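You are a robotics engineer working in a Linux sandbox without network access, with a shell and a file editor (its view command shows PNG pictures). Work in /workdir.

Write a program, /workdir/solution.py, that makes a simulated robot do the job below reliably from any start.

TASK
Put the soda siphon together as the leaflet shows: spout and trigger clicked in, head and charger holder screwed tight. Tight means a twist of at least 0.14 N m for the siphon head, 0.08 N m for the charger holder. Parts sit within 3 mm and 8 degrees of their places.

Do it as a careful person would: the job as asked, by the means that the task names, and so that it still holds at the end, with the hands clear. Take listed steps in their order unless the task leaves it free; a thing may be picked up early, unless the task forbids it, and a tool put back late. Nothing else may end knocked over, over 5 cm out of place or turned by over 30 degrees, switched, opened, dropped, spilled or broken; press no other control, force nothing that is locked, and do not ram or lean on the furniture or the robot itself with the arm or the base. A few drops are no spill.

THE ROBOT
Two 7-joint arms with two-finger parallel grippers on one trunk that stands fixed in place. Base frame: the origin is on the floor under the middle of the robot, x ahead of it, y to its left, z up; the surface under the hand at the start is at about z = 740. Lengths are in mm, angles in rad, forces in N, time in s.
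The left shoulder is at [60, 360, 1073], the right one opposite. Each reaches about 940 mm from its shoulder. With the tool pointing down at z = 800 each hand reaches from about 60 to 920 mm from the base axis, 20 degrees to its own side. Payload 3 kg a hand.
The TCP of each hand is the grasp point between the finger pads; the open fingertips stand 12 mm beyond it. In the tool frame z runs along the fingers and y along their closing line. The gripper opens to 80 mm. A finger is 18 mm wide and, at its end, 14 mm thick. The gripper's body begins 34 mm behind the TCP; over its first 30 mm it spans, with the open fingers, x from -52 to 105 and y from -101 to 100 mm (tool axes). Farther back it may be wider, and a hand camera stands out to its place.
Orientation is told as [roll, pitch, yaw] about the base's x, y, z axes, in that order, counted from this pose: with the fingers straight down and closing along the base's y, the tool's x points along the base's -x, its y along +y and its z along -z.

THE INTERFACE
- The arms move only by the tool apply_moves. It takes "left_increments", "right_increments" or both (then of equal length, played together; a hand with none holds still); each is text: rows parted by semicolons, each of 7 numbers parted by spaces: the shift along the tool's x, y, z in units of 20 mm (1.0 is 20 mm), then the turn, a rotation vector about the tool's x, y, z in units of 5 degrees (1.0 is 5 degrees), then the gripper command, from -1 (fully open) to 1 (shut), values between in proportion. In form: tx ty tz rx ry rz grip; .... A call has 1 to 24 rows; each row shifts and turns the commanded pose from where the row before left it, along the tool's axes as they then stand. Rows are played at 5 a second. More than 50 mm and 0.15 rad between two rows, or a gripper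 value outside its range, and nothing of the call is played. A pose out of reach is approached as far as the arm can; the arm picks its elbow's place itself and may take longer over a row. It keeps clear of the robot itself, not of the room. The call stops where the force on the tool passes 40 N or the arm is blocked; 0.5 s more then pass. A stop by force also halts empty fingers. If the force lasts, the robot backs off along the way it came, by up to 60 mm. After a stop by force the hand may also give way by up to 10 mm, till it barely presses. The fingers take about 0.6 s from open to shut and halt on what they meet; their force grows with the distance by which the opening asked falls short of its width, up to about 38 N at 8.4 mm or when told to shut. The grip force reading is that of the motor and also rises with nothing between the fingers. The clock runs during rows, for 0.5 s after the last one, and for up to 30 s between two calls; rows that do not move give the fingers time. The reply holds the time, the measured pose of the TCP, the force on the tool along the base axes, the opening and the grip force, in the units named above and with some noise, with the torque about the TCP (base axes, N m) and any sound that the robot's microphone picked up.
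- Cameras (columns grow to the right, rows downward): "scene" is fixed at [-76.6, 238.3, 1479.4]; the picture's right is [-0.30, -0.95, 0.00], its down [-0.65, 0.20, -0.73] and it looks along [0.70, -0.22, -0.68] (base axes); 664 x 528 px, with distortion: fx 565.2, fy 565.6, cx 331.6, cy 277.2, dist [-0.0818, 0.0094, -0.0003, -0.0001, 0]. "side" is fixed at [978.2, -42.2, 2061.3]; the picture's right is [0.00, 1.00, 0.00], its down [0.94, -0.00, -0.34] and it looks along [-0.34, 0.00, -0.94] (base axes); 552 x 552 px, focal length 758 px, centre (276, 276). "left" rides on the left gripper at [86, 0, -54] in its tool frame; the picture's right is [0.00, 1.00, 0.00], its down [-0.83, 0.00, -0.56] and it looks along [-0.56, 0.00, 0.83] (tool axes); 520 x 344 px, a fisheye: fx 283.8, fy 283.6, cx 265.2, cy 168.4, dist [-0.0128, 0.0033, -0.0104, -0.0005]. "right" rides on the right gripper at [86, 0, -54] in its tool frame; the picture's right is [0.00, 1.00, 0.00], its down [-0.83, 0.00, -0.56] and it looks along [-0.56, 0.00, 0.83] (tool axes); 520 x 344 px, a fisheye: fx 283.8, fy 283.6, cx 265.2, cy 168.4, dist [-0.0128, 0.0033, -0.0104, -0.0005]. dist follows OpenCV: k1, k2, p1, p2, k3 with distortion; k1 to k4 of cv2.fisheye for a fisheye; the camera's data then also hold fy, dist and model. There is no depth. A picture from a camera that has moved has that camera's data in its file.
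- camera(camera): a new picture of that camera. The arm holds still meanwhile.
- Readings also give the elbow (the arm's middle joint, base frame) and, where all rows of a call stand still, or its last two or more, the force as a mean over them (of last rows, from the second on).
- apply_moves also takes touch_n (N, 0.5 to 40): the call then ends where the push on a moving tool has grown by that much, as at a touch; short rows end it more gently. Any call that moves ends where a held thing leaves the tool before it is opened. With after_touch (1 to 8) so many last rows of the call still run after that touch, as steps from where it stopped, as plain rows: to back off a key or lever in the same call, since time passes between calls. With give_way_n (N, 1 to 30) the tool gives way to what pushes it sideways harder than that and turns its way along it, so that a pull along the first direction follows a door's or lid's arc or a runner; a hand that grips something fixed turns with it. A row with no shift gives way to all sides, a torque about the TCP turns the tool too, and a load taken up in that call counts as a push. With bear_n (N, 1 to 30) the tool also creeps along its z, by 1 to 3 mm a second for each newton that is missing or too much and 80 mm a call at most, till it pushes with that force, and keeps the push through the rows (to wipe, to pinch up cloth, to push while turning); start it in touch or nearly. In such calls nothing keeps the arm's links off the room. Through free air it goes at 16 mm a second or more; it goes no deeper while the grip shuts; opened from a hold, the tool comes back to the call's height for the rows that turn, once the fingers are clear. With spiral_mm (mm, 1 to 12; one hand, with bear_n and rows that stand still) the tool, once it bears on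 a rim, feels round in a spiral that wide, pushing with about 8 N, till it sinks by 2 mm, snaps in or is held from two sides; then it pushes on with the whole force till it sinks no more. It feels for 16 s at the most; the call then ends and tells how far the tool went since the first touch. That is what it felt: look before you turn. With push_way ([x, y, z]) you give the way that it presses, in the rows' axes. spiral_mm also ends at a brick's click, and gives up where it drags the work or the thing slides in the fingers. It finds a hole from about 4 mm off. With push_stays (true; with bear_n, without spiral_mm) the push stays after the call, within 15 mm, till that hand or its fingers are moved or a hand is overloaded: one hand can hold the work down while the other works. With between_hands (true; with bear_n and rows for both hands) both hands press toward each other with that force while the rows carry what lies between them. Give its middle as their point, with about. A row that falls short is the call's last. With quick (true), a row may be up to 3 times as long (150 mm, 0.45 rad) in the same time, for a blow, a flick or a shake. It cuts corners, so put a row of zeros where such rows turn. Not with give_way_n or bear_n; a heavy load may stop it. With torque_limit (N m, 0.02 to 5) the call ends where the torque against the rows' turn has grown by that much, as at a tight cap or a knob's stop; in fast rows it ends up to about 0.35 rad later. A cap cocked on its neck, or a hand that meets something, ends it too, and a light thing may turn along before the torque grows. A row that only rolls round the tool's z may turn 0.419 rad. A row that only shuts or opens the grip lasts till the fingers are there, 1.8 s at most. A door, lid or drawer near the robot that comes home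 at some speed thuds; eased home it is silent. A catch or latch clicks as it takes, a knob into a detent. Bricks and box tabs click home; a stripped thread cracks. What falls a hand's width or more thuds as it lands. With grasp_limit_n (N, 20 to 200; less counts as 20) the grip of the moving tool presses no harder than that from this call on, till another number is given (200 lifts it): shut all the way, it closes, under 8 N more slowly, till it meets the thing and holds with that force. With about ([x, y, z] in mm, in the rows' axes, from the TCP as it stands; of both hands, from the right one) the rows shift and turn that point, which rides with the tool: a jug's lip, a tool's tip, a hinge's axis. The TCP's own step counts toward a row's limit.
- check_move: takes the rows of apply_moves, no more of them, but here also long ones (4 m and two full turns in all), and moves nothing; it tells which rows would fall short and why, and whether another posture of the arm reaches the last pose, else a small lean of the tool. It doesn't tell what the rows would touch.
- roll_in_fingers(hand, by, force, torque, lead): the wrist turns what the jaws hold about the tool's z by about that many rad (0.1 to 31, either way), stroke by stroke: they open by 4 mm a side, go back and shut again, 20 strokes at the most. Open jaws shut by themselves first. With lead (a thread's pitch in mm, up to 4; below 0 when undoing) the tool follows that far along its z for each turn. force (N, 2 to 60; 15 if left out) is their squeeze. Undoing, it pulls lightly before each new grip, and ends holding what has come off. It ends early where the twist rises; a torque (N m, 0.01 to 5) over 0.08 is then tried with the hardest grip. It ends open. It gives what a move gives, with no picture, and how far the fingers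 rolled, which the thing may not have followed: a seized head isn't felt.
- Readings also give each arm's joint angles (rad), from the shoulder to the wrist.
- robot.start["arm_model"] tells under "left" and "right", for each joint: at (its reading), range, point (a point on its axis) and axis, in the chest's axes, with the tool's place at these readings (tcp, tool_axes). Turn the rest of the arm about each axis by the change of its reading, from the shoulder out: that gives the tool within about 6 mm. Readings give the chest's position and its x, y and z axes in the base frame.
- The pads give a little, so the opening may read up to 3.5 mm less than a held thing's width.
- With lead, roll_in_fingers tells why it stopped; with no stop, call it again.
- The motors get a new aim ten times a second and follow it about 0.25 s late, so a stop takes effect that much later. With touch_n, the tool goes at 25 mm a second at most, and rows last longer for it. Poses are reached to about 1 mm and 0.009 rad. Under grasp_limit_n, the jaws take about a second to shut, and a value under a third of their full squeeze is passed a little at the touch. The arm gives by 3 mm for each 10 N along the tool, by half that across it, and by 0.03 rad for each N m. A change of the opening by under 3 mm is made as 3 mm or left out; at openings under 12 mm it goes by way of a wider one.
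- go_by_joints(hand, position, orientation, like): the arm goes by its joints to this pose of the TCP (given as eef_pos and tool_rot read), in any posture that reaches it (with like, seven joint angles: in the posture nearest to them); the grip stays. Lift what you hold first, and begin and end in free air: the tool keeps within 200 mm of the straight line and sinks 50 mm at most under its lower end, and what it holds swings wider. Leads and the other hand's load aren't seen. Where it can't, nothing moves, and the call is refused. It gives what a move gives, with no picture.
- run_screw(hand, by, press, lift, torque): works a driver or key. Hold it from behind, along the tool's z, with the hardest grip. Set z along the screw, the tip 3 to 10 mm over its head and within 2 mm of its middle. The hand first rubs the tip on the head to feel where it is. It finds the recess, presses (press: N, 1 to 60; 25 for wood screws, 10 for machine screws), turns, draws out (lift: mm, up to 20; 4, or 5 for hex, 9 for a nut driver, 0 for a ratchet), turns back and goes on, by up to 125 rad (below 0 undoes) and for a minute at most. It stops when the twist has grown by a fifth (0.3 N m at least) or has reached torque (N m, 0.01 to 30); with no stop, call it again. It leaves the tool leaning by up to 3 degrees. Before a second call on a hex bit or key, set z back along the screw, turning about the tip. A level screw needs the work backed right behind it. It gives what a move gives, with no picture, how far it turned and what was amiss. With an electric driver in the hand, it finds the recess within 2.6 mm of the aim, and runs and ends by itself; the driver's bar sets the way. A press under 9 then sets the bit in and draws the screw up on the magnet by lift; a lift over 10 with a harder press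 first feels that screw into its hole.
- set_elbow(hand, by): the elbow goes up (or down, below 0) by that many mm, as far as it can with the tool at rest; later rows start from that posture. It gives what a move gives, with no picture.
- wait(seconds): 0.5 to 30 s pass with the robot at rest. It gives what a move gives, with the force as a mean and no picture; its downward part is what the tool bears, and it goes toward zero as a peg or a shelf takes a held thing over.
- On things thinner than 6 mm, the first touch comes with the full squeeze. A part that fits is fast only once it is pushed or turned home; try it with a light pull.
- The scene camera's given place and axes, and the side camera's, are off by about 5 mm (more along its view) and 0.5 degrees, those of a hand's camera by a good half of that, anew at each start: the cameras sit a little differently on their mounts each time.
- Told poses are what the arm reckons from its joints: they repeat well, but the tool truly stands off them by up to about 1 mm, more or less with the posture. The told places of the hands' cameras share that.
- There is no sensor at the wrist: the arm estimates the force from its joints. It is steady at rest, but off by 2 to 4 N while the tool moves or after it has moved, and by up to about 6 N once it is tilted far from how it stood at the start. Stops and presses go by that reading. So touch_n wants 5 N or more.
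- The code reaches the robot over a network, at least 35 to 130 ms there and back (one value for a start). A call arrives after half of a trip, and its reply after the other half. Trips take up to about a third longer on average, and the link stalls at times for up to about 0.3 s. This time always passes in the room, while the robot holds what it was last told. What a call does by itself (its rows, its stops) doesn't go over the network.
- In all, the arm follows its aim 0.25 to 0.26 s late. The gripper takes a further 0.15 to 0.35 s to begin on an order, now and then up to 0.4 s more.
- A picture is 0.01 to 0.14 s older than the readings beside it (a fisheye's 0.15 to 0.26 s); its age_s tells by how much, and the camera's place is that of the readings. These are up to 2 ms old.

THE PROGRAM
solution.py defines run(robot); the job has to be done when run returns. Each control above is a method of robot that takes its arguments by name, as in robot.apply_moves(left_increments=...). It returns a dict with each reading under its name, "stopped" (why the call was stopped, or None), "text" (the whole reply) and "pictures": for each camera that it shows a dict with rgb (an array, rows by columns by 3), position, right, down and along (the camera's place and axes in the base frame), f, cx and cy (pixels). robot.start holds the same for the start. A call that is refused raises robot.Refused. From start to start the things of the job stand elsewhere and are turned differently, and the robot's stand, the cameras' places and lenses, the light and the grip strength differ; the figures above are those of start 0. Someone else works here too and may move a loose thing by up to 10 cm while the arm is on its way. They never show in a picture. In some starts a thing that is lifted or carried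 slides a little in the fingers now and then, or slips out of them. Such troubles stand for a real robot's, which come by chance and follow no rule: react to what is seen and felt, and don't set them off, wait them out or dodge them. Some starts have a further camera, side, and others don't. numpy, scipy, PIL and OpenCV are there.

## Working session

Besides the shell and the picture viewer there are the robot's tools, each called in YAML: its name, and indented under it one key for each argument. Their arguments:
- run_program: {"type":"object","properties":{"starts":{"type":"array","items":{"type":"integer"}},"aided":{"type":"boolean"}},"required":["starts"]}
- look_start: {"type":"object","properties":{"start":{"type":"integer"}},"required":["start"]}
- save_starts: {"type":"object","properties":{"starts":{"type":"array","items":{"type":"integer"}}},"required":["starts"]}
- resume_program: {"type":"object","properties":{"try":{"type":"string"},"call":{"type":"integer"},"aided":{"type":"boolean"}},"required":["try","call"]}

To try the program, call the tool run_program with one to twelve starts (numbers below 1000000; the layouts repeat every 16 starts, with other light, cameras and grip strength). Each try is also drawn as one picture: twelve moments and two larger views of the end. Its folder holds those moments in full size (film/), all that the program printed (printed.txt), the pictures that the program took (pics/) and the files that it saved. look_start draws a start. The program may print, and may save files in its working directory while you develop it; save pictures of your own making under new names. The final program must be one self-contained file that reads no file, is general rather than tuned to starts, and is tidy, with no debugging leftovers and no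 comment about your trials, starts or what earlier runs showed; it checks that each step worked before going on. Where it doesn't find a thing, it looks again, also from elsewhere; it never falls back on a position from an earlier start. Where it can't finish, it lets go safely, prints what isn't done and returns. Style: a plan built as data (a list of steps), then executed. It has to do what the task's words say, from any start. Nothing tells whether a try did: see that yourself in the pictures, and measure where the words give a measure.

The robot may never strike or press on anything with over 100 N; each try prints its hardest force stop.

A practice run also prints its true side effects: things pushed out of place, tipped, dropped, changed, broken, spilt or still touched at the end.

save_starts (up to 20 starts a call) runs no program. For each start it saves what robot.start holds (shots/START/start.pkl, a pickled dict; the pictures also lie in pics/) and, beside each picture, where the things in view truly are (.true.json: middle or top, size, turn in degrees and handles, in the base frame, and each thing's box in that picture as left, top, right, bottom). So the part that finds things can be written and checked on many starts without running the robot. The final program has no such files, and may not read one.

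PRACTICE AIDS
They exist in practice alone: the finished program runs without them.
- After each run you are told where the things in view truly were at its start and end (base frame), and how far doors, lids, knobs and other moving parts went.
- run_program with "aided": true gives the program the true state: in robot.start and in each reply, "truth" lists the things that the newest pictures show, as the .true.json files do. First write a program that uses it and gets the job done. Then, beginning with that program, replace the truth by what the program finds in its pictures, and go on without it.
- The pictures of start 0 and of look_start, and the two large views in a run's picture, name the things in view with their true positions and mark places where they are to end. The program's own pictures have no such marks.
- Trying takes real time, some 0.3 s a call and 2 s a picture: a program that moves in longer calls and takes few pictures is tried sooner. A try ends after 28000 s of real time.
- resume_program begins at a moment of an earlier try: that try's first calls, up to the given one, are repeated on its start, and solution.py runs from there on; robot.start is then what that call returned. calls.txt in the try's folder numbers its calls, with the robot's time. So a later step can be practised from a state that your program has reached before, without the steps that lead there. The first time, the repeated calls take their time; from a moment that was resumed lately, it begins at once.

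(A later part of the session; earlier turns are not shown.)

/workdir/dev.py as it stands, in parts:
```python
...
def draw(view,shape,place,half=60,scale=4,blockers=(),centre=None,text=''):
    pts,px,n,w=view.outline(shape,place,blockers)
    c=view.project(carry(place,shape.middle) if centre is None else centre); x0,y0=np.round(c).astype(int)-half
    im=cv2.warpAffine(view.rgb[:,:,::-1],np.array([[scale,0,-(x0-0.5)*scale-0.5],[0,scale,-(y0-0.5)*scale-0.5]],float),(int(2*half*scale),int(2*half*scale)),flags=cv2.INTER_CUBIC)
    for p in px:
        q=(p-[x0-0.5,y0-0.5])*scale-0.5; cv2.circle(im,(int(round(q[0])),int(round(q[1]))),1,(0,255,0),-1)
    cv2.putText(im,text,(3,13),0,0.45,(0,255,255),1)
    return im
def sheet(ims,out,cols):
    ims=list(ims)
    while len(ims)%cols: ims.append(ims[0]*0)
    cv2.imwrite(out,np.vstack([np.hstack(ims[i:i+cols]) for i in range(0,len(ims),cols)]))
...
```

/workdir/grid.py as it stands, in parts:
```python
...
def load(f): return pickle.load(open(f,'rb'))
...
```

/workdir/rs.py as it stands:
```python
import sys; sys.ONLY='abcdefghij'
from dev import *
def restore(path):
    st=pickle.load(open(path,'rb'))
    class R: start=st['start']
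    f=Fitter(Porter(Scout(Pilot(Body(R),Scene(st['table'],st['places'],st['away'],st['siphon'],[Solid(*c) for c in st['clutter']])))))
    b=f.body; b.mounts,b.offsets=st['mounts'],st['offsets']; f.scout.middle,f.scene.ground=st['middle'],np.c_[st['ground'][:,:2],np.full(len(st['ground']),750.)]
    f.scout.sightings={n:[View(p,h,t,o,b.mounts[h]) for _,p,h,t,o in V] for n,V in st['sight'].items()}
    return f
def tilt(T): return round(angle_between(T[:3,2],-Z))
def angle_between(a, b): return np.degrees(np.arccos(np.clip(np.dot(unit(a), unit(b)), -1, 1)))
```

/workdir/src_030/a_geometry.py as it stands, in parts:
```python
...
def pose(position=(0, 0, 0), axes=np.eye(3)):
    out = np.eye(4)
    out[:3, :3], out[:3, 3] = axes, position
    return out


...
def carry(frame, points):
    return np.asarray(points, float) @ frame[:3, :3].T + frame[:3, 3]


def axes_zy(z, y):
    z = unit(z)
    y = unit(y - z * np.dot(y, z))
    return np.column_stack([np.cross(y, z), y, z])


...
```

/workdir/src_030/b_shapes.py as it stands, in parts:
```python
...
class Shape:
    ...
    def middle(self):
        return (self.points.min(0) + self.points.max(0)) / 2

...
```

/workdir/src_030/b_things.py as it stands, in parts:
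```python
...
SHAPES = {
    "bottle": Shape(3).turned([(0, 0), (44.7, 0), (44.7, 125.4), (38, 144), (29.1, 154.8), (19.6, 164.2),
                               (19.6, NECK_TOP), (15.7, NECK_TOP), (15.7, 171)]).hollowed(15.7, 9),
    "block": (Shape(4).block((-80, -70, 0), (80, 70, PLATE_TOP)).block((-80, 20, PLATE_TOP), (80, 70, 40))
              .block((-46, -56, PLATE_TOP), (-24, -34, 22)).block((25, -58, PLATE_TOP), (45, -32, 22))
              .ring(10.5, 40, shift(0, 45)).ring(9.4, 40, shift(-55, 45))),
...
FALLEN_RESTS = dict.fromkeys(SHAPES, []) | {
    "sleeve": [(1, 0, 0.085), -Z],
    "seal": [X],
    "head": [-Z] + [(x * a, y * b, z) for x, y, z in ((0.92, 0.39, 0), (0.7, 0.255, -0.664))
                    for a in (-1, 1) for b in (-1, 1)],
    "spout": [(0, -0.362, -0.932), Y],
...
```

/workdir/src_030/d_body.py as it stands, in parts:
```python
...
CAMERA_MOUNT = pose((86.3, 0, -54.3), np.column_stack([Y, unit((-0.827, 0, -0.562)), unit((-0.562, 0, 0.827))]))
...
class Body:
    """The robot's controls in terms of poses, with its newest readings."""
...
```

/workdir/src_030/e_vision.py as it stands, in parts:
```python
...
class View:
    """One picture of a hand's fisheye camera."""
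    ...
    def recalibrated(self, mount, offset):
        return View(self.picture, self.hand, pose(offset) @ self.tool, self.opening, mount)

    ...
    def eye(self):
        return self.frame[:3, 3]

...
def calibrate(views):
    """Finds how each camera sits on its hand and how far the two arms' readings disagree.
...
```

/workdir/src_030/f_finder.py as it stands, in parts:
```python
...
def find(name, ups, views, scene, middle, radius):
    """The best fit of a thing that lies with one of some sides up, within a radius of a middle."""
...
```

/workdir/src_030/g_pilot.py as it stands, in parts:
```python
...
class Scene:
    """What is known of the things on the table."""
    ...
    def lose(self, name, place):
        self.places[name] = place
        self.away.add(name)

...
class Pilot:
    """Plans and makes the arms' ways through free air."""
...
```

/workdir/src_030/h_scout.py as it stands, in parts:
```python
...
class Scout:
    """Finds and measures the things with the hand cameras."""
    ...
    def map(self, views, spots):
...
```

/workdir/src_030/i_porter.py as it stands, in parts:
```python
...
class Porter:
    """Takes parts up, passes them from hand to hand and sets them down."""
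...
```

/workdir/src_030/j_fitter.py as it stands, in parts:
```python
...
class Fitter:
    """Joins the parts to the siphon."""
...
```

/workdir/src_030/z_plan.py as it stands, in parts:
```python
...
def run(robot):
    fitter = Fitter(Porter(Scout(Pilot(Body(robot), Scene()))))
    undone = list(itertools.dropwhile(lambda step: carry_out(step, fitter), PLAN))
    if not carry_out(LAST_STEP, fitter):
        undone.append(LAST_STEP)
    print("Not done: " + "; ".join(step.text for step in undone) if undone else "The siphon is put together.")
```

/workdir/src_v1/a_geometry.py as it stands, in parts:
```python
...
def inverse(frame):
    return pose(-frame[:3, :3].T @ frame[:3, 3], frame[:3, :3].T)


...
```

run_program:
  starts: [56,57,58,59,60,61,62,63,64,65]

```text
start 56: the program ran to its end; ended at 1233 s after 714 calls; force stops 0; side effects: none; picture: runs/030_start56/film.png
truly, at the start (base frame, mm): siphon bottle middle [297.0, -63.0, 830.0], turned -91.0 degrees; white filler sleeve middle [796.0, -50.0, 771.0], turned 89.0 degrees; orange seal middle [482.0, -32.0, 744.0], turned 90.0 degrees; dip tube middle [579.0, -81.0, 839.0], turned 170.0 degrees; soda charger middle [840.0, 65.0, 772.0], turned -179.0 degrees; siphon head middle [405.0, 17.0, 768.0], turned 16.0 degrees; steel spout middle [791.0, 43.0, 746.0], turned -95.0 degrees; red trigger middle [638.0, -165.0, 747.0], turned 109.0 degrees; charger holder middle [465.0, -136.0, 755.0], turned 74.0 degrees; leaflet middle [697.0, -308.0, 873.0], turned 178.0 degrees; drying block middle [641.0, -45.0, 760.0], turned 170.0 degrees; leaflet middle [500.0, -541.0, 873.0], turned 0.0 degrees
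truly, at the end (base frame, mm): siphon bottle middle [292.0, -77.0, 830.0], turned -140.0 degrees; white filler sleeve middle [293.0, -77.0, 882.0], turned -123.0 degrees; orange seal middle [292.0, -77.0, 918.0], turned -63.0 degrees; dip tube middle [292.0, -78.0, 846.0], turned -113.0 degrees; soda charger middle [292.0, -77.0, 983.0], turned -63.0 degrees; siphon head middle [293.0, -79.0, 933.0], turned -153.0 degrees; steel spout middle [269.0, -31.0, 950.0], turned -152.0 degrees; red trigger middle [317.0, -126.0, 954.0], turned -154.0 degrees; charger holder middle [292.0, -77.0, 986.0], turned 118.0 degrees
Trying to put the seal into the neck: the left hand missed the seal
Trying to put the seal into the neck: the seal is not where it was
Trying to put the seal into the neck: the seal slipped out of the left hand
The head is tight: 0.29 N m after 1107 degrees.
The holder is tight: 0.22 N m after 1131 degrees.
The siphon is put together.

start 57: the program ran to its end; ended at 1027 s after 621 calls; force stops 0; side effects: none; picture: runs/030_start57/film.png
truly, at the start (base frame, mm): siphon bottle middle [337.0, -31.0, 830.0], turned -38.0 degrees; white filler sleeve middle [618.0, 88.0, 779.0], turned -67.0 degrees; orange seal middle [492.0, -51.0, 744.0], turned -157.0 degrees; dip tube middle [654.0, -2.0, 839.0], turned -168.0 degrees; soda charger middle [707.0, -66.0, 772.0], turned 27.0 degrees; siphon head middle [498.0, 22.0, 768.0], turned 104.0 degrees; steel spout middle [517.0, 97.0, 746.0], turned 133.0 degrees; red trigger middle [728.0, 69.0, 755.0], turned 34.0 degrees; charger holder middle [337.0, 106.0, 755.0], turned 176.0 degrees; leaflet middle [667.0, -262.0, 873.0], turned -175.0 degrees; drying block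 middle [698.0, 54.0, 760.0], turned -168.0 degrees
truly, at the end (base frame, mm): siphon bottle middle [331.0, -43.0, 830.0], turned -74.0 degrees; white filler sleeve middle [330.0, -44.0, 882.0], turned -42.0 degrees; orange seal middle [331.0, -44.0, 918.0], turned 108.0 degrees; dip tube middle [330.0, -44.0, 846.0], turned 80.0 degrees; soda charger middle [331.0, -43.0, 983.0], turned 35.0 degrees; siphon head middle [331.0, -45.0, 933.0], turned -171.0 degrees; steel spout middle [322.0, 8.0, 950.0], turned -170.0 degrees; red trigger middle [339.0, -97.0, 954.0], turned -171.0 degrees; charger holder middle [331.0, -43.0, 986.0], turned -50.0 degrees
The head is tight: 0.26 N m after 1107 degrees.
The holder is tight: 0.21 N m after 1107 degrees.
The siphon is put together.

start 58: the program ran to its end; ended at 1160 s after 739 calls; force stops 0; side effects: none; picture: runs/030_start58/film.png
truly, at the start (base frame, mm): siphon bottle middle [504.0, -292.0, 830.0], turned -30.0 degrees; white filler sleeve middle [585.0, -96.0, 771.0], turned 15.0 degrees; orange seal middle [651.0, -256.0, 744.0], turned 24.0 degrees; dip tube middle [759.0, -133.0, 839.0], turned 160.0 degrees; soda charger middle [820.0, -233.0, 772.0], turned 83.0 degrees; siphon head middle [466.0, -133.0, 768.0], turned -179.0 degrees; steel spout middle [691.0, -166.0, 746.0], turned 30.0 degrees; red trigger middle [791.0, -81.0, 755.0], turned -20.0 degrees; charger holder middle [558.0, -173.0, 755.0], turned 91.0 degrees; leaflet middle [600.0, -641.0, 873.0], turned 0.0 degrees
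truly, at the end (base frame, mm): siphon bottle middle [519.0, -289.0, 830.0], turned -96.0 degrees; white filler sleeve middle [519.0, -289.0, 882.0], turned -54.0 degrees; orange seal middle [519.0, -289.0, 918.0], turned 16.0 degrees; dip tube middle [519.0, -290.0, 846.0], turned -6.0 degrees; soda charger middle [518.0, -290.0, 983.0], turned -127.0 degrees; siphon head middle [520.0, -288.0, 933.0], turned -35.0 degrees; steel spout middle [489.0, -332.0, 950.0], turned -34.0 degrees; red trigger middle [550.0, -245.0, 954.0], turned -35.0 degrees; charger holder middle [519.0, -289.0, 986.0], turned 71.0 degrees
Trying to put the seal into the neck: the seal slipped out of the right hand
Trying to have the trigger within easy reach: the right hand met something on its way to a grip
The head is tight: 0.35 N m after 1118 degrees.
Trying to stand the charger in the head: the charger slipped out of the right hand
The holder is tight: 0.30 N m after 1126 degrees.
The siphon is put together.

start 59: the program ran to its end; ended at 406 s after 287 calls; force stops 0; side effects: none; picture: runs/030_start59/film.png
truly, at the start (base frame, mm): siphon bottle middle [449.0, -24.0, 830.0], turned 17.0 degrees; white filler sleeve middle [809.0, -21.0, 771.0], turned -93.0 degrees; orange seal middle [319.0, -11.0, 744.0], turned 53.0 degrees; dip tube middle [635.0, 0.0, 839.0], turned 180.0 degrees; soda charger middle [611.0, -86.0, 772.0], turned 3.0 degrees; siphon head middle [415.0, 99.0, 768.0], turned -70.0 degrees; steel spout middle [830.0, 53.0, 746.0], turned 16.0 degrees; red trigger middle [722.0, -93.0, 747.0], turned 176.0 degrees; charger holder middle [521.0, 104.0, 755.0], turned 7.0 degrees; leaflet middle [691.0, -250.0, 873.0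], turned -180.0 degrees; drying block middle [690.0, 45.0, 760.0], turned 180.0 degrees; leaflet middle [500.0, -491.0, 873.0], turned 0.0 degrees
truly, at the end (base frame, mm): siphon bottle middle [449.0, -24.0, 830.0], turned 17.0 degrees; white filler sleeve middle [790.0, -22.0, 770.0], turned -91.0 degrees; orange seal middle [319.0, -11.0, 744.0], turned 53.0 degrees; dip tube middle [635.0, 0.0, 839.0], turned 180.0 degrees; soda charger middle [611.0, -86.0, 772.0], turned 3.0 degrees; siphon head middle [415.0, 99.0, 768.0], turned -70.0 degrees; steel spout middle [830.0, 53.0, 746.0], turned 16.0 degrees; red trigger middle [722.0, -93.0, 747.0], turned 176.0 degrees; charger holder middle [521.0, 104.0, 755.0], turned 7.0 degrees
Trying to put the sleeve into the bottle's neck: the sleeve slipped out of the right hand
Trying to put the sleeve into the bottle's neck: the sleeve is nowhere to be seen
Trying to put the sleeve into the bottle's neck: the sleeve is nowhere to be seen
Trying to put the sleeve into the bottle's neck: the sleeve is nowhere to be seen
Not done: put the sleeve into the bottle's neck; put the seal into the neck; put the dip tube through the seal; have the spout within easy reach; have the trigger within easy reach; have the charger within easy reach; have the holder within easy reach; set the head on the neck; screw the head tight; click the spout in; click the trigger in; stand the charger in the head; set the holder over the charger; screw the holder tight

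start 60: the program ran to its end; ended at 1099 s after 690 calls; force stops 0; side effects: none; picture: runs/030_start60/film.png
truly, at the start (base frame, mm): siphon bottle middle [636.0, 0.0, 830.0], turned -135.0 degrees; white filler sleeve middle [585.0, -70.0, 771.0], turned -27.0 degrees; orange seal middle [717.0, 37.0, 744.0], turned -91.0 degrees; dip tube middle [679.0, 142.0, 839.0], turned -144.0 degrees; soda charger middle [780.0, 18.0, 772.0], turned -143.0 degrees; siphon head middle [550.0, 79.0, 768.0], turned -38.0 degrees; steel spout middle [589.0, 181.0, 749.0], turned -144.0 degrees; red trigger middle [795.0, 116.0, 747.0], turned 45.0 degrees; charger holder middle [496.0, -119.0, 755.0], turned -85.0 degrees; drying block middle [697.0, 211.0, 760.0], turned -144.0 degrees
truly, at the end (base frame, mm): siphon bottle middle [641.0, -4.0, 830.0], turned 157.0 degrees; white filler sleeve middle [641.0, -4.0, 882.0], turned 70.0 degrees; orange seal middle [641.0, -5.0, 918.0], turned 68.0 degrees; dip tube middle [641.0, -4.0, 846.0], turned 82.0 degrees; soda charger middle [641.0, -4.0, 983.0], turned 149.0 degrees; siphon head middle [641.0, -2.0, 933.0], turned -8.0 degrees; steel spout middle [634.0, -55.0, 950.0], turned -8.0 degrees; red trigger middle [649.0, 50.0, 954.0], turned -8.0 degrees; charger holder middle [641.0, -4.0, 986.0], turned -143.0 degrees
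The head is tight: 0.27 N m after 1119 degrees.
The holder is tight: 0.17 N m after 1107 degrees.
The siphon is put together.

start 61: the program ran to its end; ended at 1400 s after 836 calls; force stops 0; side effects: none; picture: runs/030_start61/film.png
truly, at the start (base frame, mm): siphon bottle middle [583.0, -45.0, 830.0], turned -150.0 degrees; white filler sleeve middle [876.0, -107.0, 771.0], turned -115.0 degrees; orange seal middle [784.0, -126.0, 744.0], turned 113.0 degrees; dip tube middle [685.0, -50.0, 839.0], turned -180.0 degrees; soda charger middle [474.0, -67.0, 772.0], turned -42.0 degrees; siphon head middle [379.0, 14.0, 768.0], turned 48.0 degrees; steel spout middle [862.0, 54.0, 746.0], turned 55.0 degrees; red trigger middle [437.0, -139.0, 747.0], turned 55.0 degrees; charger holder middle [583.0, 48.0, 755.0], turned -1.0 degrees; leaflet middle [757.0, -273.0, 873.0], turned -180.0 degrees; leaflet middle [550.0, -541.0, 873.0], turned 0.0 degrees; drying block middle [740.0, -5.0, 760.0], turned -180.0 degrees
truly, at the end (base frame, mm): siphon bottle middle [589.0, -52.0, 830.0], turned 166.0 degrees; white filler sleeve middle [589.0, -52.0, 882.0], turned -25.0 degrees; orange seal middle [589.0, -52.0, 918.0], turned 9.0 degrees; dip tube middle [589.0, -53.0, 846.0], turned -119.0 degrees; soda charger middle [589.0, -52.0, 983.0], turned 49.0 degrees; siphon head middle [589.0, -54.0, 933.0], turned -179.0 degrees; steel spout middle [588.0, 0.0, 950.0], turned -180.0 degrees; red trigger middle [590.0, -106.0, 954.0], turned -179.0 degrees; charger holder middle [589.0, -52.0, 986.0], turned 133.0 degrees
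The head is tight: 0.49 N m after 1109 degrees.
Trying to click the trigger in: the trigger is not where it was
The holder is tight: 0.33 N m after 1112 degrees.
The siphon is put together.

start 62: the program ran to its end; ended at 981 s after 605 calls; force stops 0; side effects: none; picture: runs/030_start62/film.png
truly, at the start (base frame, mm): siphon bottle middle [510.0, 324.0, 830.0], turned 22.0 degrees; white filler sleeve middle [445.0, 192.0, 771.0], turned 163.0 degrees; orange seal middle [648.0, 405.0, 744.0], turned -3.0 degrees; dip tube middle [567.0, 462.0, 839.0], turned -138.0 degrees; soda charger middle [695.0, 436.0, 772.0], turned 109.0 degrees; siphon head middle [437.0, 434.0, 768.0], turned -56.0 degrees; steel spout middle [668.0, 637.0, 746.0], turned 64.0 degrees; red trigger middle [515.0, 512.0, 755.0], turned -117.0 degrees; charger holder middle [271.0, 253.0, 755.0], turned 139.0 degrees; drying block middle [578.0, 533.0, 760.0], turned -138.0 degrees
truly, at the end (base frame, mm): siphon bottle middle [517.0, 327.0, 830.0], turned -37.0 degrees; white filler sleeve middle [517.0, 327.0, 882.0], turned 171.0 degrees; orange seal middle [516.0, 327.0, 918.0], turned -63.0 degrees; dip tube middle [516.0, 327.0, 846.0], turned 166.0 degrees; soda charger middle [517.0, 327.0, 983.0], turned -156.0 degrees; siphon head middle [519.0, 327.0, 933.0], turned -89.0 degrees; steel spout middle [465.0, 327.0, 950.0], turned -91.0 degrees; red trigger middle [571.0, 329.0, 954.0], turned -88.0 degrees; charger holder middle [517.0, 327.0, 986.0], turned -152.0 degrees
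The head is tight: 0.21 N m after 1113 degrees.
Trying to click the trigger in: go_by_joints was refused: it found no way there; nothing moved
The holder is tight: 0.33 N m after 1107 degrees.
The siphon is put together.

start 63: the program ran to its end; ended at 1078 s after 668 calls; force stops 0; side effects: none; picture: runs/030_start63/film.png
truly, at the start (base frame, mm): siphon bottle middle [458.0, -22.0, 830.0], turned 49.0 degrees; white filler sleeve middle [850.0, -98.0, 771.0], turned -56.0 degrees; orange seal middle [634.0, -96.0, 744.0], turned 41.0 degrees; dip tube middle [725.0, -4.0, 839.0], turned -179.0 degrees; soda charger middle [713.0, -115.0, 772.0], turned -24.0 degrees; siphon head middle [331.0, 32.0, 768.0], turned 168.0 degrees; steel spout middle [610.0, 119.0, 746.0], turned 23.0 degrees; red trigger middle [637.0, 22.0, 747.0], turned 131.0 degrees; charger holder middle [511.0, 103.0, 755.0], turned -63.0 degrees; leaflet middle [741.0, -264.0, 873.0], turned -176.0 degrees; leaflet middle [550.0, -491.0, 873.0], turned 0.0 degrees
truly, at the end (base frame, mm): siphon bottle middle [457.0, -28.0, 830.0], turned 10.0 degrees; white filler sleeve middle [458.0, -28.0, 882.0], turned 100.0 degrees; orange seal middle [457.0, -28.0, 918.0], turned -18.0 degrees; dip tube middle [457.0, -26.0, 846.0], turned 95.0 degrees; soda charger middle [457.0, -28.0, 983.0], turned 146.0 degrees; siphon head middle [458.0, -26.0, 933.0], turned -9.0 degrees; steel spout middle [451.0, -80.0, 950.0], turned -5.0 degrees; red trigger middle [465.0, 26.0, 954.0], turned -8.0 degrees; charger holder middle [457.0, -28.0, 986.0], turned 84.0 degrees
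The head is tight: 0.40 N m after 1108 degrees.
Trying to click the trigger in: the trigger slipped out of the right hand
The holder is tight: 0.16 N m after 1108 degrees.
The siphon is put together.

start 64: the program ran to its end; ended at 1092 s after 660 calls; force stops 0; side effects: none; picture: runs/030_start64/film.png
truly, at the start (base frame, mm): siphon bottle middle [427.0, -111.0, 830.0], turned -120.0 degrees; white filler sleeve middle [829.0, 1.0, 771.0], turned -67.0 degrees; orange seal middle [298.0, 92.0, 744.0], turned 74.0 degrees; dip tube middle [635.0, -50.0, 839.0], turned 180.0 degrees; soda charger middle [804.0, -128.0, 772.0], turned -177.0 degrees; siphon head middle [300.0, -86.0, 768.0], turned 92.0 degrees; steel spout middle [537.0, -16.0, 746.0], turned -74.0 degrees; red trigger middle [495.0, 44.0, 747.0], turned 82.0 degrees; charger holder middle [397.0, 15.0, 755.0], turned 147.0 degrees; leaflet middle [612.0, -330.0, 873.0], turned -179.0 degrees; leaflet middle [500.0, -541.0, 873.0], turned 0.0 degrees; drying block middle [690.0, -5.0, 760.0], turned 180.0 degrees
truly, at the end (base frame, mm): siphon bottle middle [418.0, -114.0, 830.0], turned -163.0 degrees; white filler sleeve middle [417.0, -113.0, 882.0], turned 100.0 degrees; orange seal middle [417.0, -113.0, 918.0], turned 108.0 degrees; dip tube middle [417.0, -113.0, 846.0], turned 47.0 degrees; soda charger middle [419.0, -114.0, 983.0], turned -175.0 degrees; siphon head middle [418.0, -116.0, 933.0], turned -178.0 degrees; steel spout middle [417.0, -62.0, 950.0], turned -180.0 degrees; red trigger middle [420.0, -168.0, 954.0], turned -179.0 degrees; charger holder middle [418.0, -114.0, 986.0], turned 2.0 degrees
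The head is tight: 0.37 N m after 1108 degrees.
The holder is tight: 0.33 N m after 1107 degrees.
The siphon is put together.

start 65: the program ran to its end; ended at 1378 s after 794 calls; force stops 0; side effects: none; picture: runs/030_start65/film.png
truly, at the start (base frame, mm): siphon bottle middle [406.0, -205.0, 830.0], turned -24.0 degrees; white filler sleeve middle [703.0, 20.0, 779.0], turned 53.0 degrees; orange seal middle [424.0, 54.0, 744.0], turned 110.0 degrees; dip tube middle [584.0, -32.0, 839.0], turned 179.0 degrees; soda charger middle [668.0, -107.0, 772.0], turned 144.0 degrees; siphon head middle [485.0, -29.0, 768.0], turned -128.0 degrees; steel spout middle [568.0, -143.0, 746.0], turned 67.0 degrees; red trigger middle [636.0, -176.0, 747.0], turned -139.0 degrees; charger holder middle [378.0, -51.0, 755.0], turned -68.0 degrees; leaflet middle [500.0, -541.0, 873.0], turned 0.0 degrees; leaflet middle [708.0, -328.0, 873.0], turned 179.0 degrees; drying block middle [640.0, 12.0, 760.0], turned 179.0 degrees
truly, at the end (base frame, mm): siphon bottle middle [404.0, -211.0, 830.0], turned -88.0 degrees; white filler sleeve middle [404.0, -212.0, 882.0], turned 145.0 degrees; orange seal middle [403.0, -211.0, 918.0], turned 15.0 degrees; dip tube middle [405.0, -212.0, 846.0], turned -15.0 degrees; soda charger middle [404.0, -211.0, 983.0], turned -95.0 degrees; siphon head middle [405.0, -210.0, 933.0], turned -34.0 degrees; steel spout middle [376.0, -255.0, 950.0], turned -32.0 degrees; red trigger middle [434.0, -166.0, 954.0], turned -33.0 degrees; charger holder middle [404.0, -211.0, 986.0], turned 115.0 degrees
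Trying to put the seal into the neck: the left hand met something on its way to a grip
Trying to put the seal into the neck: the left hand met something on its way to a grip
Trying to put the seal into the neck: the left hand met something on its way to a grip
Trying to put the seal into the neck: the left hand met something on its way to a grip
Trying to set the head on the neck: the head is not where it was
The head is tight: 0.40 N m after 1119 degrees.
Trying to set the holder over the charger: the holder sits 7.1 mm high, 1.2 mm aside and 0 degrees askew
The holder is tight: 0.18 N m after 1120 degrees.
The siphon is put together.
```

```bash
cd /workdir; cat tw.py; ls runs/030_start59 runs/030_start59/pics | head -30; ls runs/030_start59/pics | wc -l; cat runs/030_start59/printed.txt | head -3; sed -n 64,100p runs/030_start59/calls.txt | tr '\n' ';'
```

```text
import sys,re
for run in sys.argv[1:]:
    T={}; out=[]; cur=None; hist=[]
    def rel(n): return T[n]-T['bottle' if n=='head' else 'head']
    for l in open(f'runs/{run}/log.txt'):
        m=re.match(r'\s+T (\w+) \[.*?\] (\S+) (\S+)',l)
        if m: T[m[1]]=float(m[2])
        elif l.startswith('===='):
            if cur: out.append(f'{cur} '+' '.join(f'{(x-r0+180)%360-180:+.0f}' for x in hist[-4:]+[rel(cur)]))
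            m=re.match(r'==== screw the (\w+)',l); cur=m and m[1]; hist=[]
            if cur: r0=rel(cur)
        elif cur and 'bear_=26' in l: pend=1
        elif cur and re.match(r'\d+ t',l) and globals().get('pend'): hist.append(rel(cur)); pend=0
    print(run,' | '.join(out))
runs/030_start59:
calls.txt
film
film.png
pics
printed.txt
solution.py

runs/030_start59/pics:
000_left.json
000_left.png
000_right.json
000_right.png
000_scene.json
000_scene.png
000_side.json
000_side.png
007_left.json
007_left.png
010_left.json
010_left.png
014_left.json
014_left.png
019_left.json
019_left.png
022_left.json
022_left.png
026_left.json
026_left.png
029_left.json
180
Trying to put the sleeve into the bottle's neck: the sleeve slipped out of the right hand
Trying to put the sleeve into the bottle's neck: the sleeve is nowhere to be seen
Trying to put the sleeve into the bottle's neck: the sleeve is nowhere to be seen
64 107.1 s go_by_joints;65 109.4 s apply_moves;66 110.5 s wait;67 110.5 s camera;68 113.2 s apply_moves;69 115.0 s apply_moves;70 116.8 s apply_moves;71 118.4 s apply_moves;72 121.0 s wait;73 123.5 s apply_moves;74 124.8 s apply_moves;75 128.9 s go_by_joints;76 129.9 s wait;77 130.0 s camera;78 132.1 s go_by_joints;79 133.1 s wait;80 133.2 s camera;81 135.3 s go_by_joints;82 136.3 s wait;83 136.4 s camera;84 138.4 s go_by_joints;85 139.5 s wait;86 139.5 s camera;87 141.7 s go_by_joints;88 142.7 s wait;89 142.8 s camera;90 144.9 s go_by_joints;91 146.0 s wait;92 146.0 s camera;93 152.2 s go_by_joints;94 152.9 s apply_moves;95 155.8 s go_by_joints;96 156.9 s wait;97 156.9 s camera;98 158.2 s go_by_joints;99 159.2 s wait;100 159.3 s camera;
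```

View /workdir/runs/030_start59/film.png

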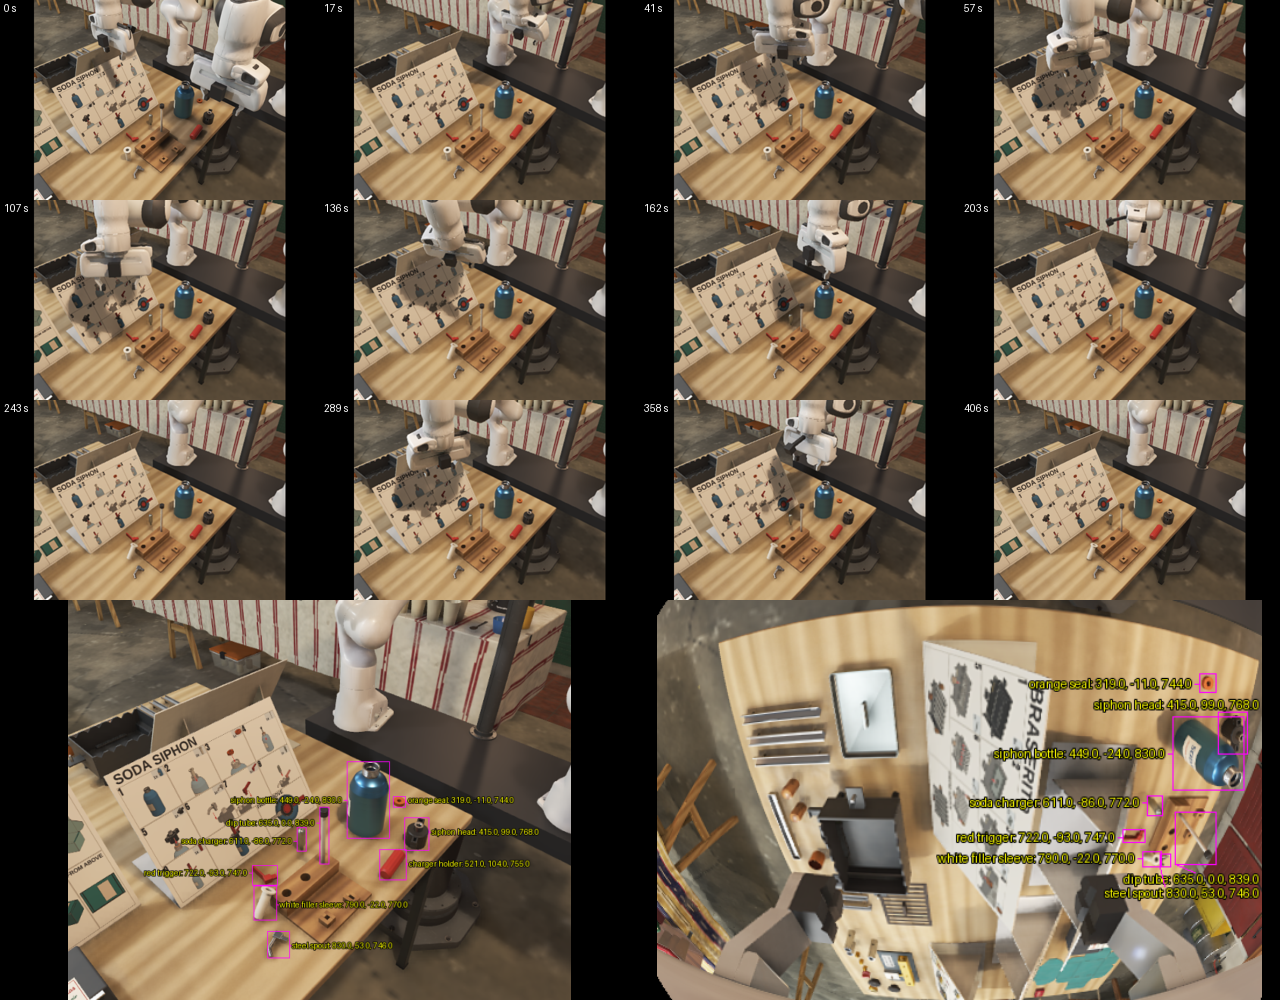

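```bash
cd /workdir && cat runs/030_start59/pics/077_*.json | head -c 900; echo; ls runs/030_start59/pics | grep png | sed 's/.png//' | tr '\n' ' '; ls shots | head -30 | tr '\n' ' '; sed -n 1,12p runs/030_start59/calls.txt | tr '\n' ';'
```

```text
000_left 000_right 000_scene 000_side 007_left 010_left 014_left 019_left 022_left 026_left 029_left 033_left 036_left 040_left 044_left 050_right 054_right 057_right 061_right 064_right 068_right 071_right 075_right 080_right 093_right 096_right 100_right 103_right 106_right 110_right 116_left 119_left 123_left 126_left 129_left 133_left 136_left 140_left 145_right 149_right 152_right 155_right 158_right 162_right 165_right 169_right 173_right 176_right 180_right 183_right 186_right 189_right 195_left 198_left 201_left 205_left 208_left 211_left 214_left 218_left 223_right 226_right 229_right 233_right 236_right 239_right 242_right 246_right 250_right 253_right 256_right 260_right 263_right 266_right 272_left 275_left 278_left 281_left 284_left 287_left 291_left 294_left 299_right 302_right 306_right 309_right 312_right 315_right 318_right 321_right 0 1 10 11 12 13 14 15 2 3 4 5 6 7 8 9 1 1.2 s apply_moves;2 3.6 s go_by_joints;3 4.3 s apply_moves;4 5.9 s go_by_joints;5 6.9 s wait;6 7.0 s camera;7 8.3 s go_by_joints;8 9.4 s wait;9 9.4 s camera;10 11.3 s go_by_joints;11 12.3 s wait;12 12.4 s camera;cat: 'runs/030_start59/pics/077_*.json': No such file or directory
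```

```bash
cd /workdir && cat runs/030_start59/pics/080_right.json | tr -d ' \n' | head -c 900; echo; grep camera runs/030_start59/calls.txt | awk '{printf "%s ",$1}'; grep -c camera runs/030_start59/calls.txt
```

```text
{"position":[726.4,-102.0,902.1],"right":[-0.7037,0.7105,0.0013],"down":[0.4625,0.4567,0.76],"along":[0.5395,0.5353,-0.65],"f":283.8,"cx":265.2,"cy":168.4,"fy":283.6,"dist":[-0.0128,0.0033,-0.0104,-0.0005],"model":"fisheye","age_s":0.219}
6 9 12 16 19 22 25 28 31 34 37 42 45 48 51 54 57 60 63 67 77 80 83 86 89 92 97 100 103 106 109 112 115 118 123 126 129 132 135 138 141 144 148 151 154 157 160 163 168 171 174 177 180 183 186 189 194 197 200 203 206 209 212 215 219 222 225 228 231 234 239 242 245 248 251 254 257 260 265 268 271 274 277 280 283 286 86
```

```bash
cd /workdir && cat > ur.py <<'E'
from rs import *
import os
def unaided(run):
    """Fitter after the survey, and all views, from an unaided try's pictures."""
    V=[]
    for j in sorted(glob.glob(f'runs/{run}/pics/*.json'),key=lambda p:int(os.path.basename(p).split('_')[0])):
        n,h=os.path.basename(j)[:-5].split('_')
        if int(n)==0: continue
        p={k:(np.array(v) if isinstance(v,list) else v) for k,v in json.load(open(j)).items()}; p['rgb']=cv2.imread(j[:-5]+'.png')[:,:,::-1].copy()
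        v=View(p,h,pose(p['position'],axes_zy(p['along'],p['down']))@inverse(CAMERA_MOUNT),80); v.n=int(n); V.append(v)
    class R: start=pickle.load(open(f"shots/{int(run.split('start')[1])%16}/start.pkl",'rb'))
    f=Fitter(Porter(Scout(Pilot(Body(R),Scene()))))
    end=next(k for k in range(14,30) if V[k].eye[2]<1000)
    S=V[3:end]; cache_=f'v/ur_{run}.pkl'
    if not os.path.exists(cache_): pickle.dump(calibrate(S),open(cache_,'wb'))
    m,o,spots=pickle.load(open(cache_,'rb')); f.body.mounts,f.body.offsets=m,o
    W=[]
    for v in V: w=v.recalibrated(m[v.hand],o[v.hand]); w.n=v.n; W.append(w)
    f.scout.middle[1]=find('bottle',[Z],W[:3],f.scene,f.scout.middle,650).place[1,3]
    f.scout.map(W[3:end],spots)
    return f,W
E
cat > ln1.py <<'E'
from ur import *
f,V=unaided('030_start59'); print({n:carry(p,SHAPES[n].middle).round().tolist() for n,p in f.scene.places.items()})
views=[v for v in V if 93<=v.n<=110]; name='sleeve'; last=np.array([809.,-21,800]); f.scene.lose(name,pose(last))
for ups in [[Z]]+[[u] for u in FALLEN_RESTS[name]]+[[(np.sin(a),0,np.cos(a))] for a in np.radians([20,35,50,65,115,140,160])]:
    t=time.time(); r=find(name,ups,views,f.scene,last,220); print(np.round(ups,2),round(r.score,2),carry(r.place,SHAPES[name].middle),r.place[:3,2],f'{time.time()-t:.1f}s')
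    if abs(ups[0][2]-np.cos(np.radians(35)))<0.01: sheet([draw(v,SHAPES[name],r.place,50,2) for v in views],'v/ln1.png',6)
E
python3 ln1.py
```

```text
{'bottle': [450.0, -24.0, 829.0], 'block': [690.0, 45.0, 760.0], 'tube': [636.0, -0.0, 839.0], 'head': [416.0, 99.0, 768.0], 'holder': [521.0, 104.0, 755.0], 'sleeve': [810.0, -20.0, 772.0], 'seal': [319.0, -11.0, 744.0], 'trigger': [723.0, -93.0, 747.0], 'spout': [831.0, 54.0, 745.0], 'charger': [611.0, -86.0, 772.0]}
[[0. 0. 1.]] 0.0 [-0.01  0.   31.5 ] [0. 0. 1.] 0.5s
[[1.   0.   0.08]] 0.1 [783.48 -30.64 752.31] [-0.91 -0.4   0.08] 1.0s
[[-0. -0. -1.]] 0.2 [788.43  -9.94 771.48] [ 0.  0. -1.] 0.4s
[[0.34 0.   0.94]] 0.64 [790.13 -21.74 770.58] [-0.6  -0.04  0.8 ] 0.5s
[[0.57 0.   0.82]] 0.64 [790.13 -21.75 770.57] [-0.6  -0.04  0.8 ] 1.7s
[[0.77 0.   0.64]] 0.64 [790.14 -21.74 770.56] [-0.6  -0.04  0.8 ] 1.0s
[[0.91 0.   0.42]] 0.0 [-0.01  0.   31.5 ] [0. 0. 1.] 1.1s
[[ 0.91  0.   -0.42]] 0.0 [-0.01  0.   31.5 ] [0. 0. 1.] 1.2s
[[ 0.64  0.   -0.77]] 0.39 [786.02 -19.83 766.87] [ 0.6   0.02 -0.8 ] 2.4s
[[ 0.34  0.   -0.94]] 0.0 [-0.01  0.   31.5 ] [0. 0. 1.] 0.5s
```

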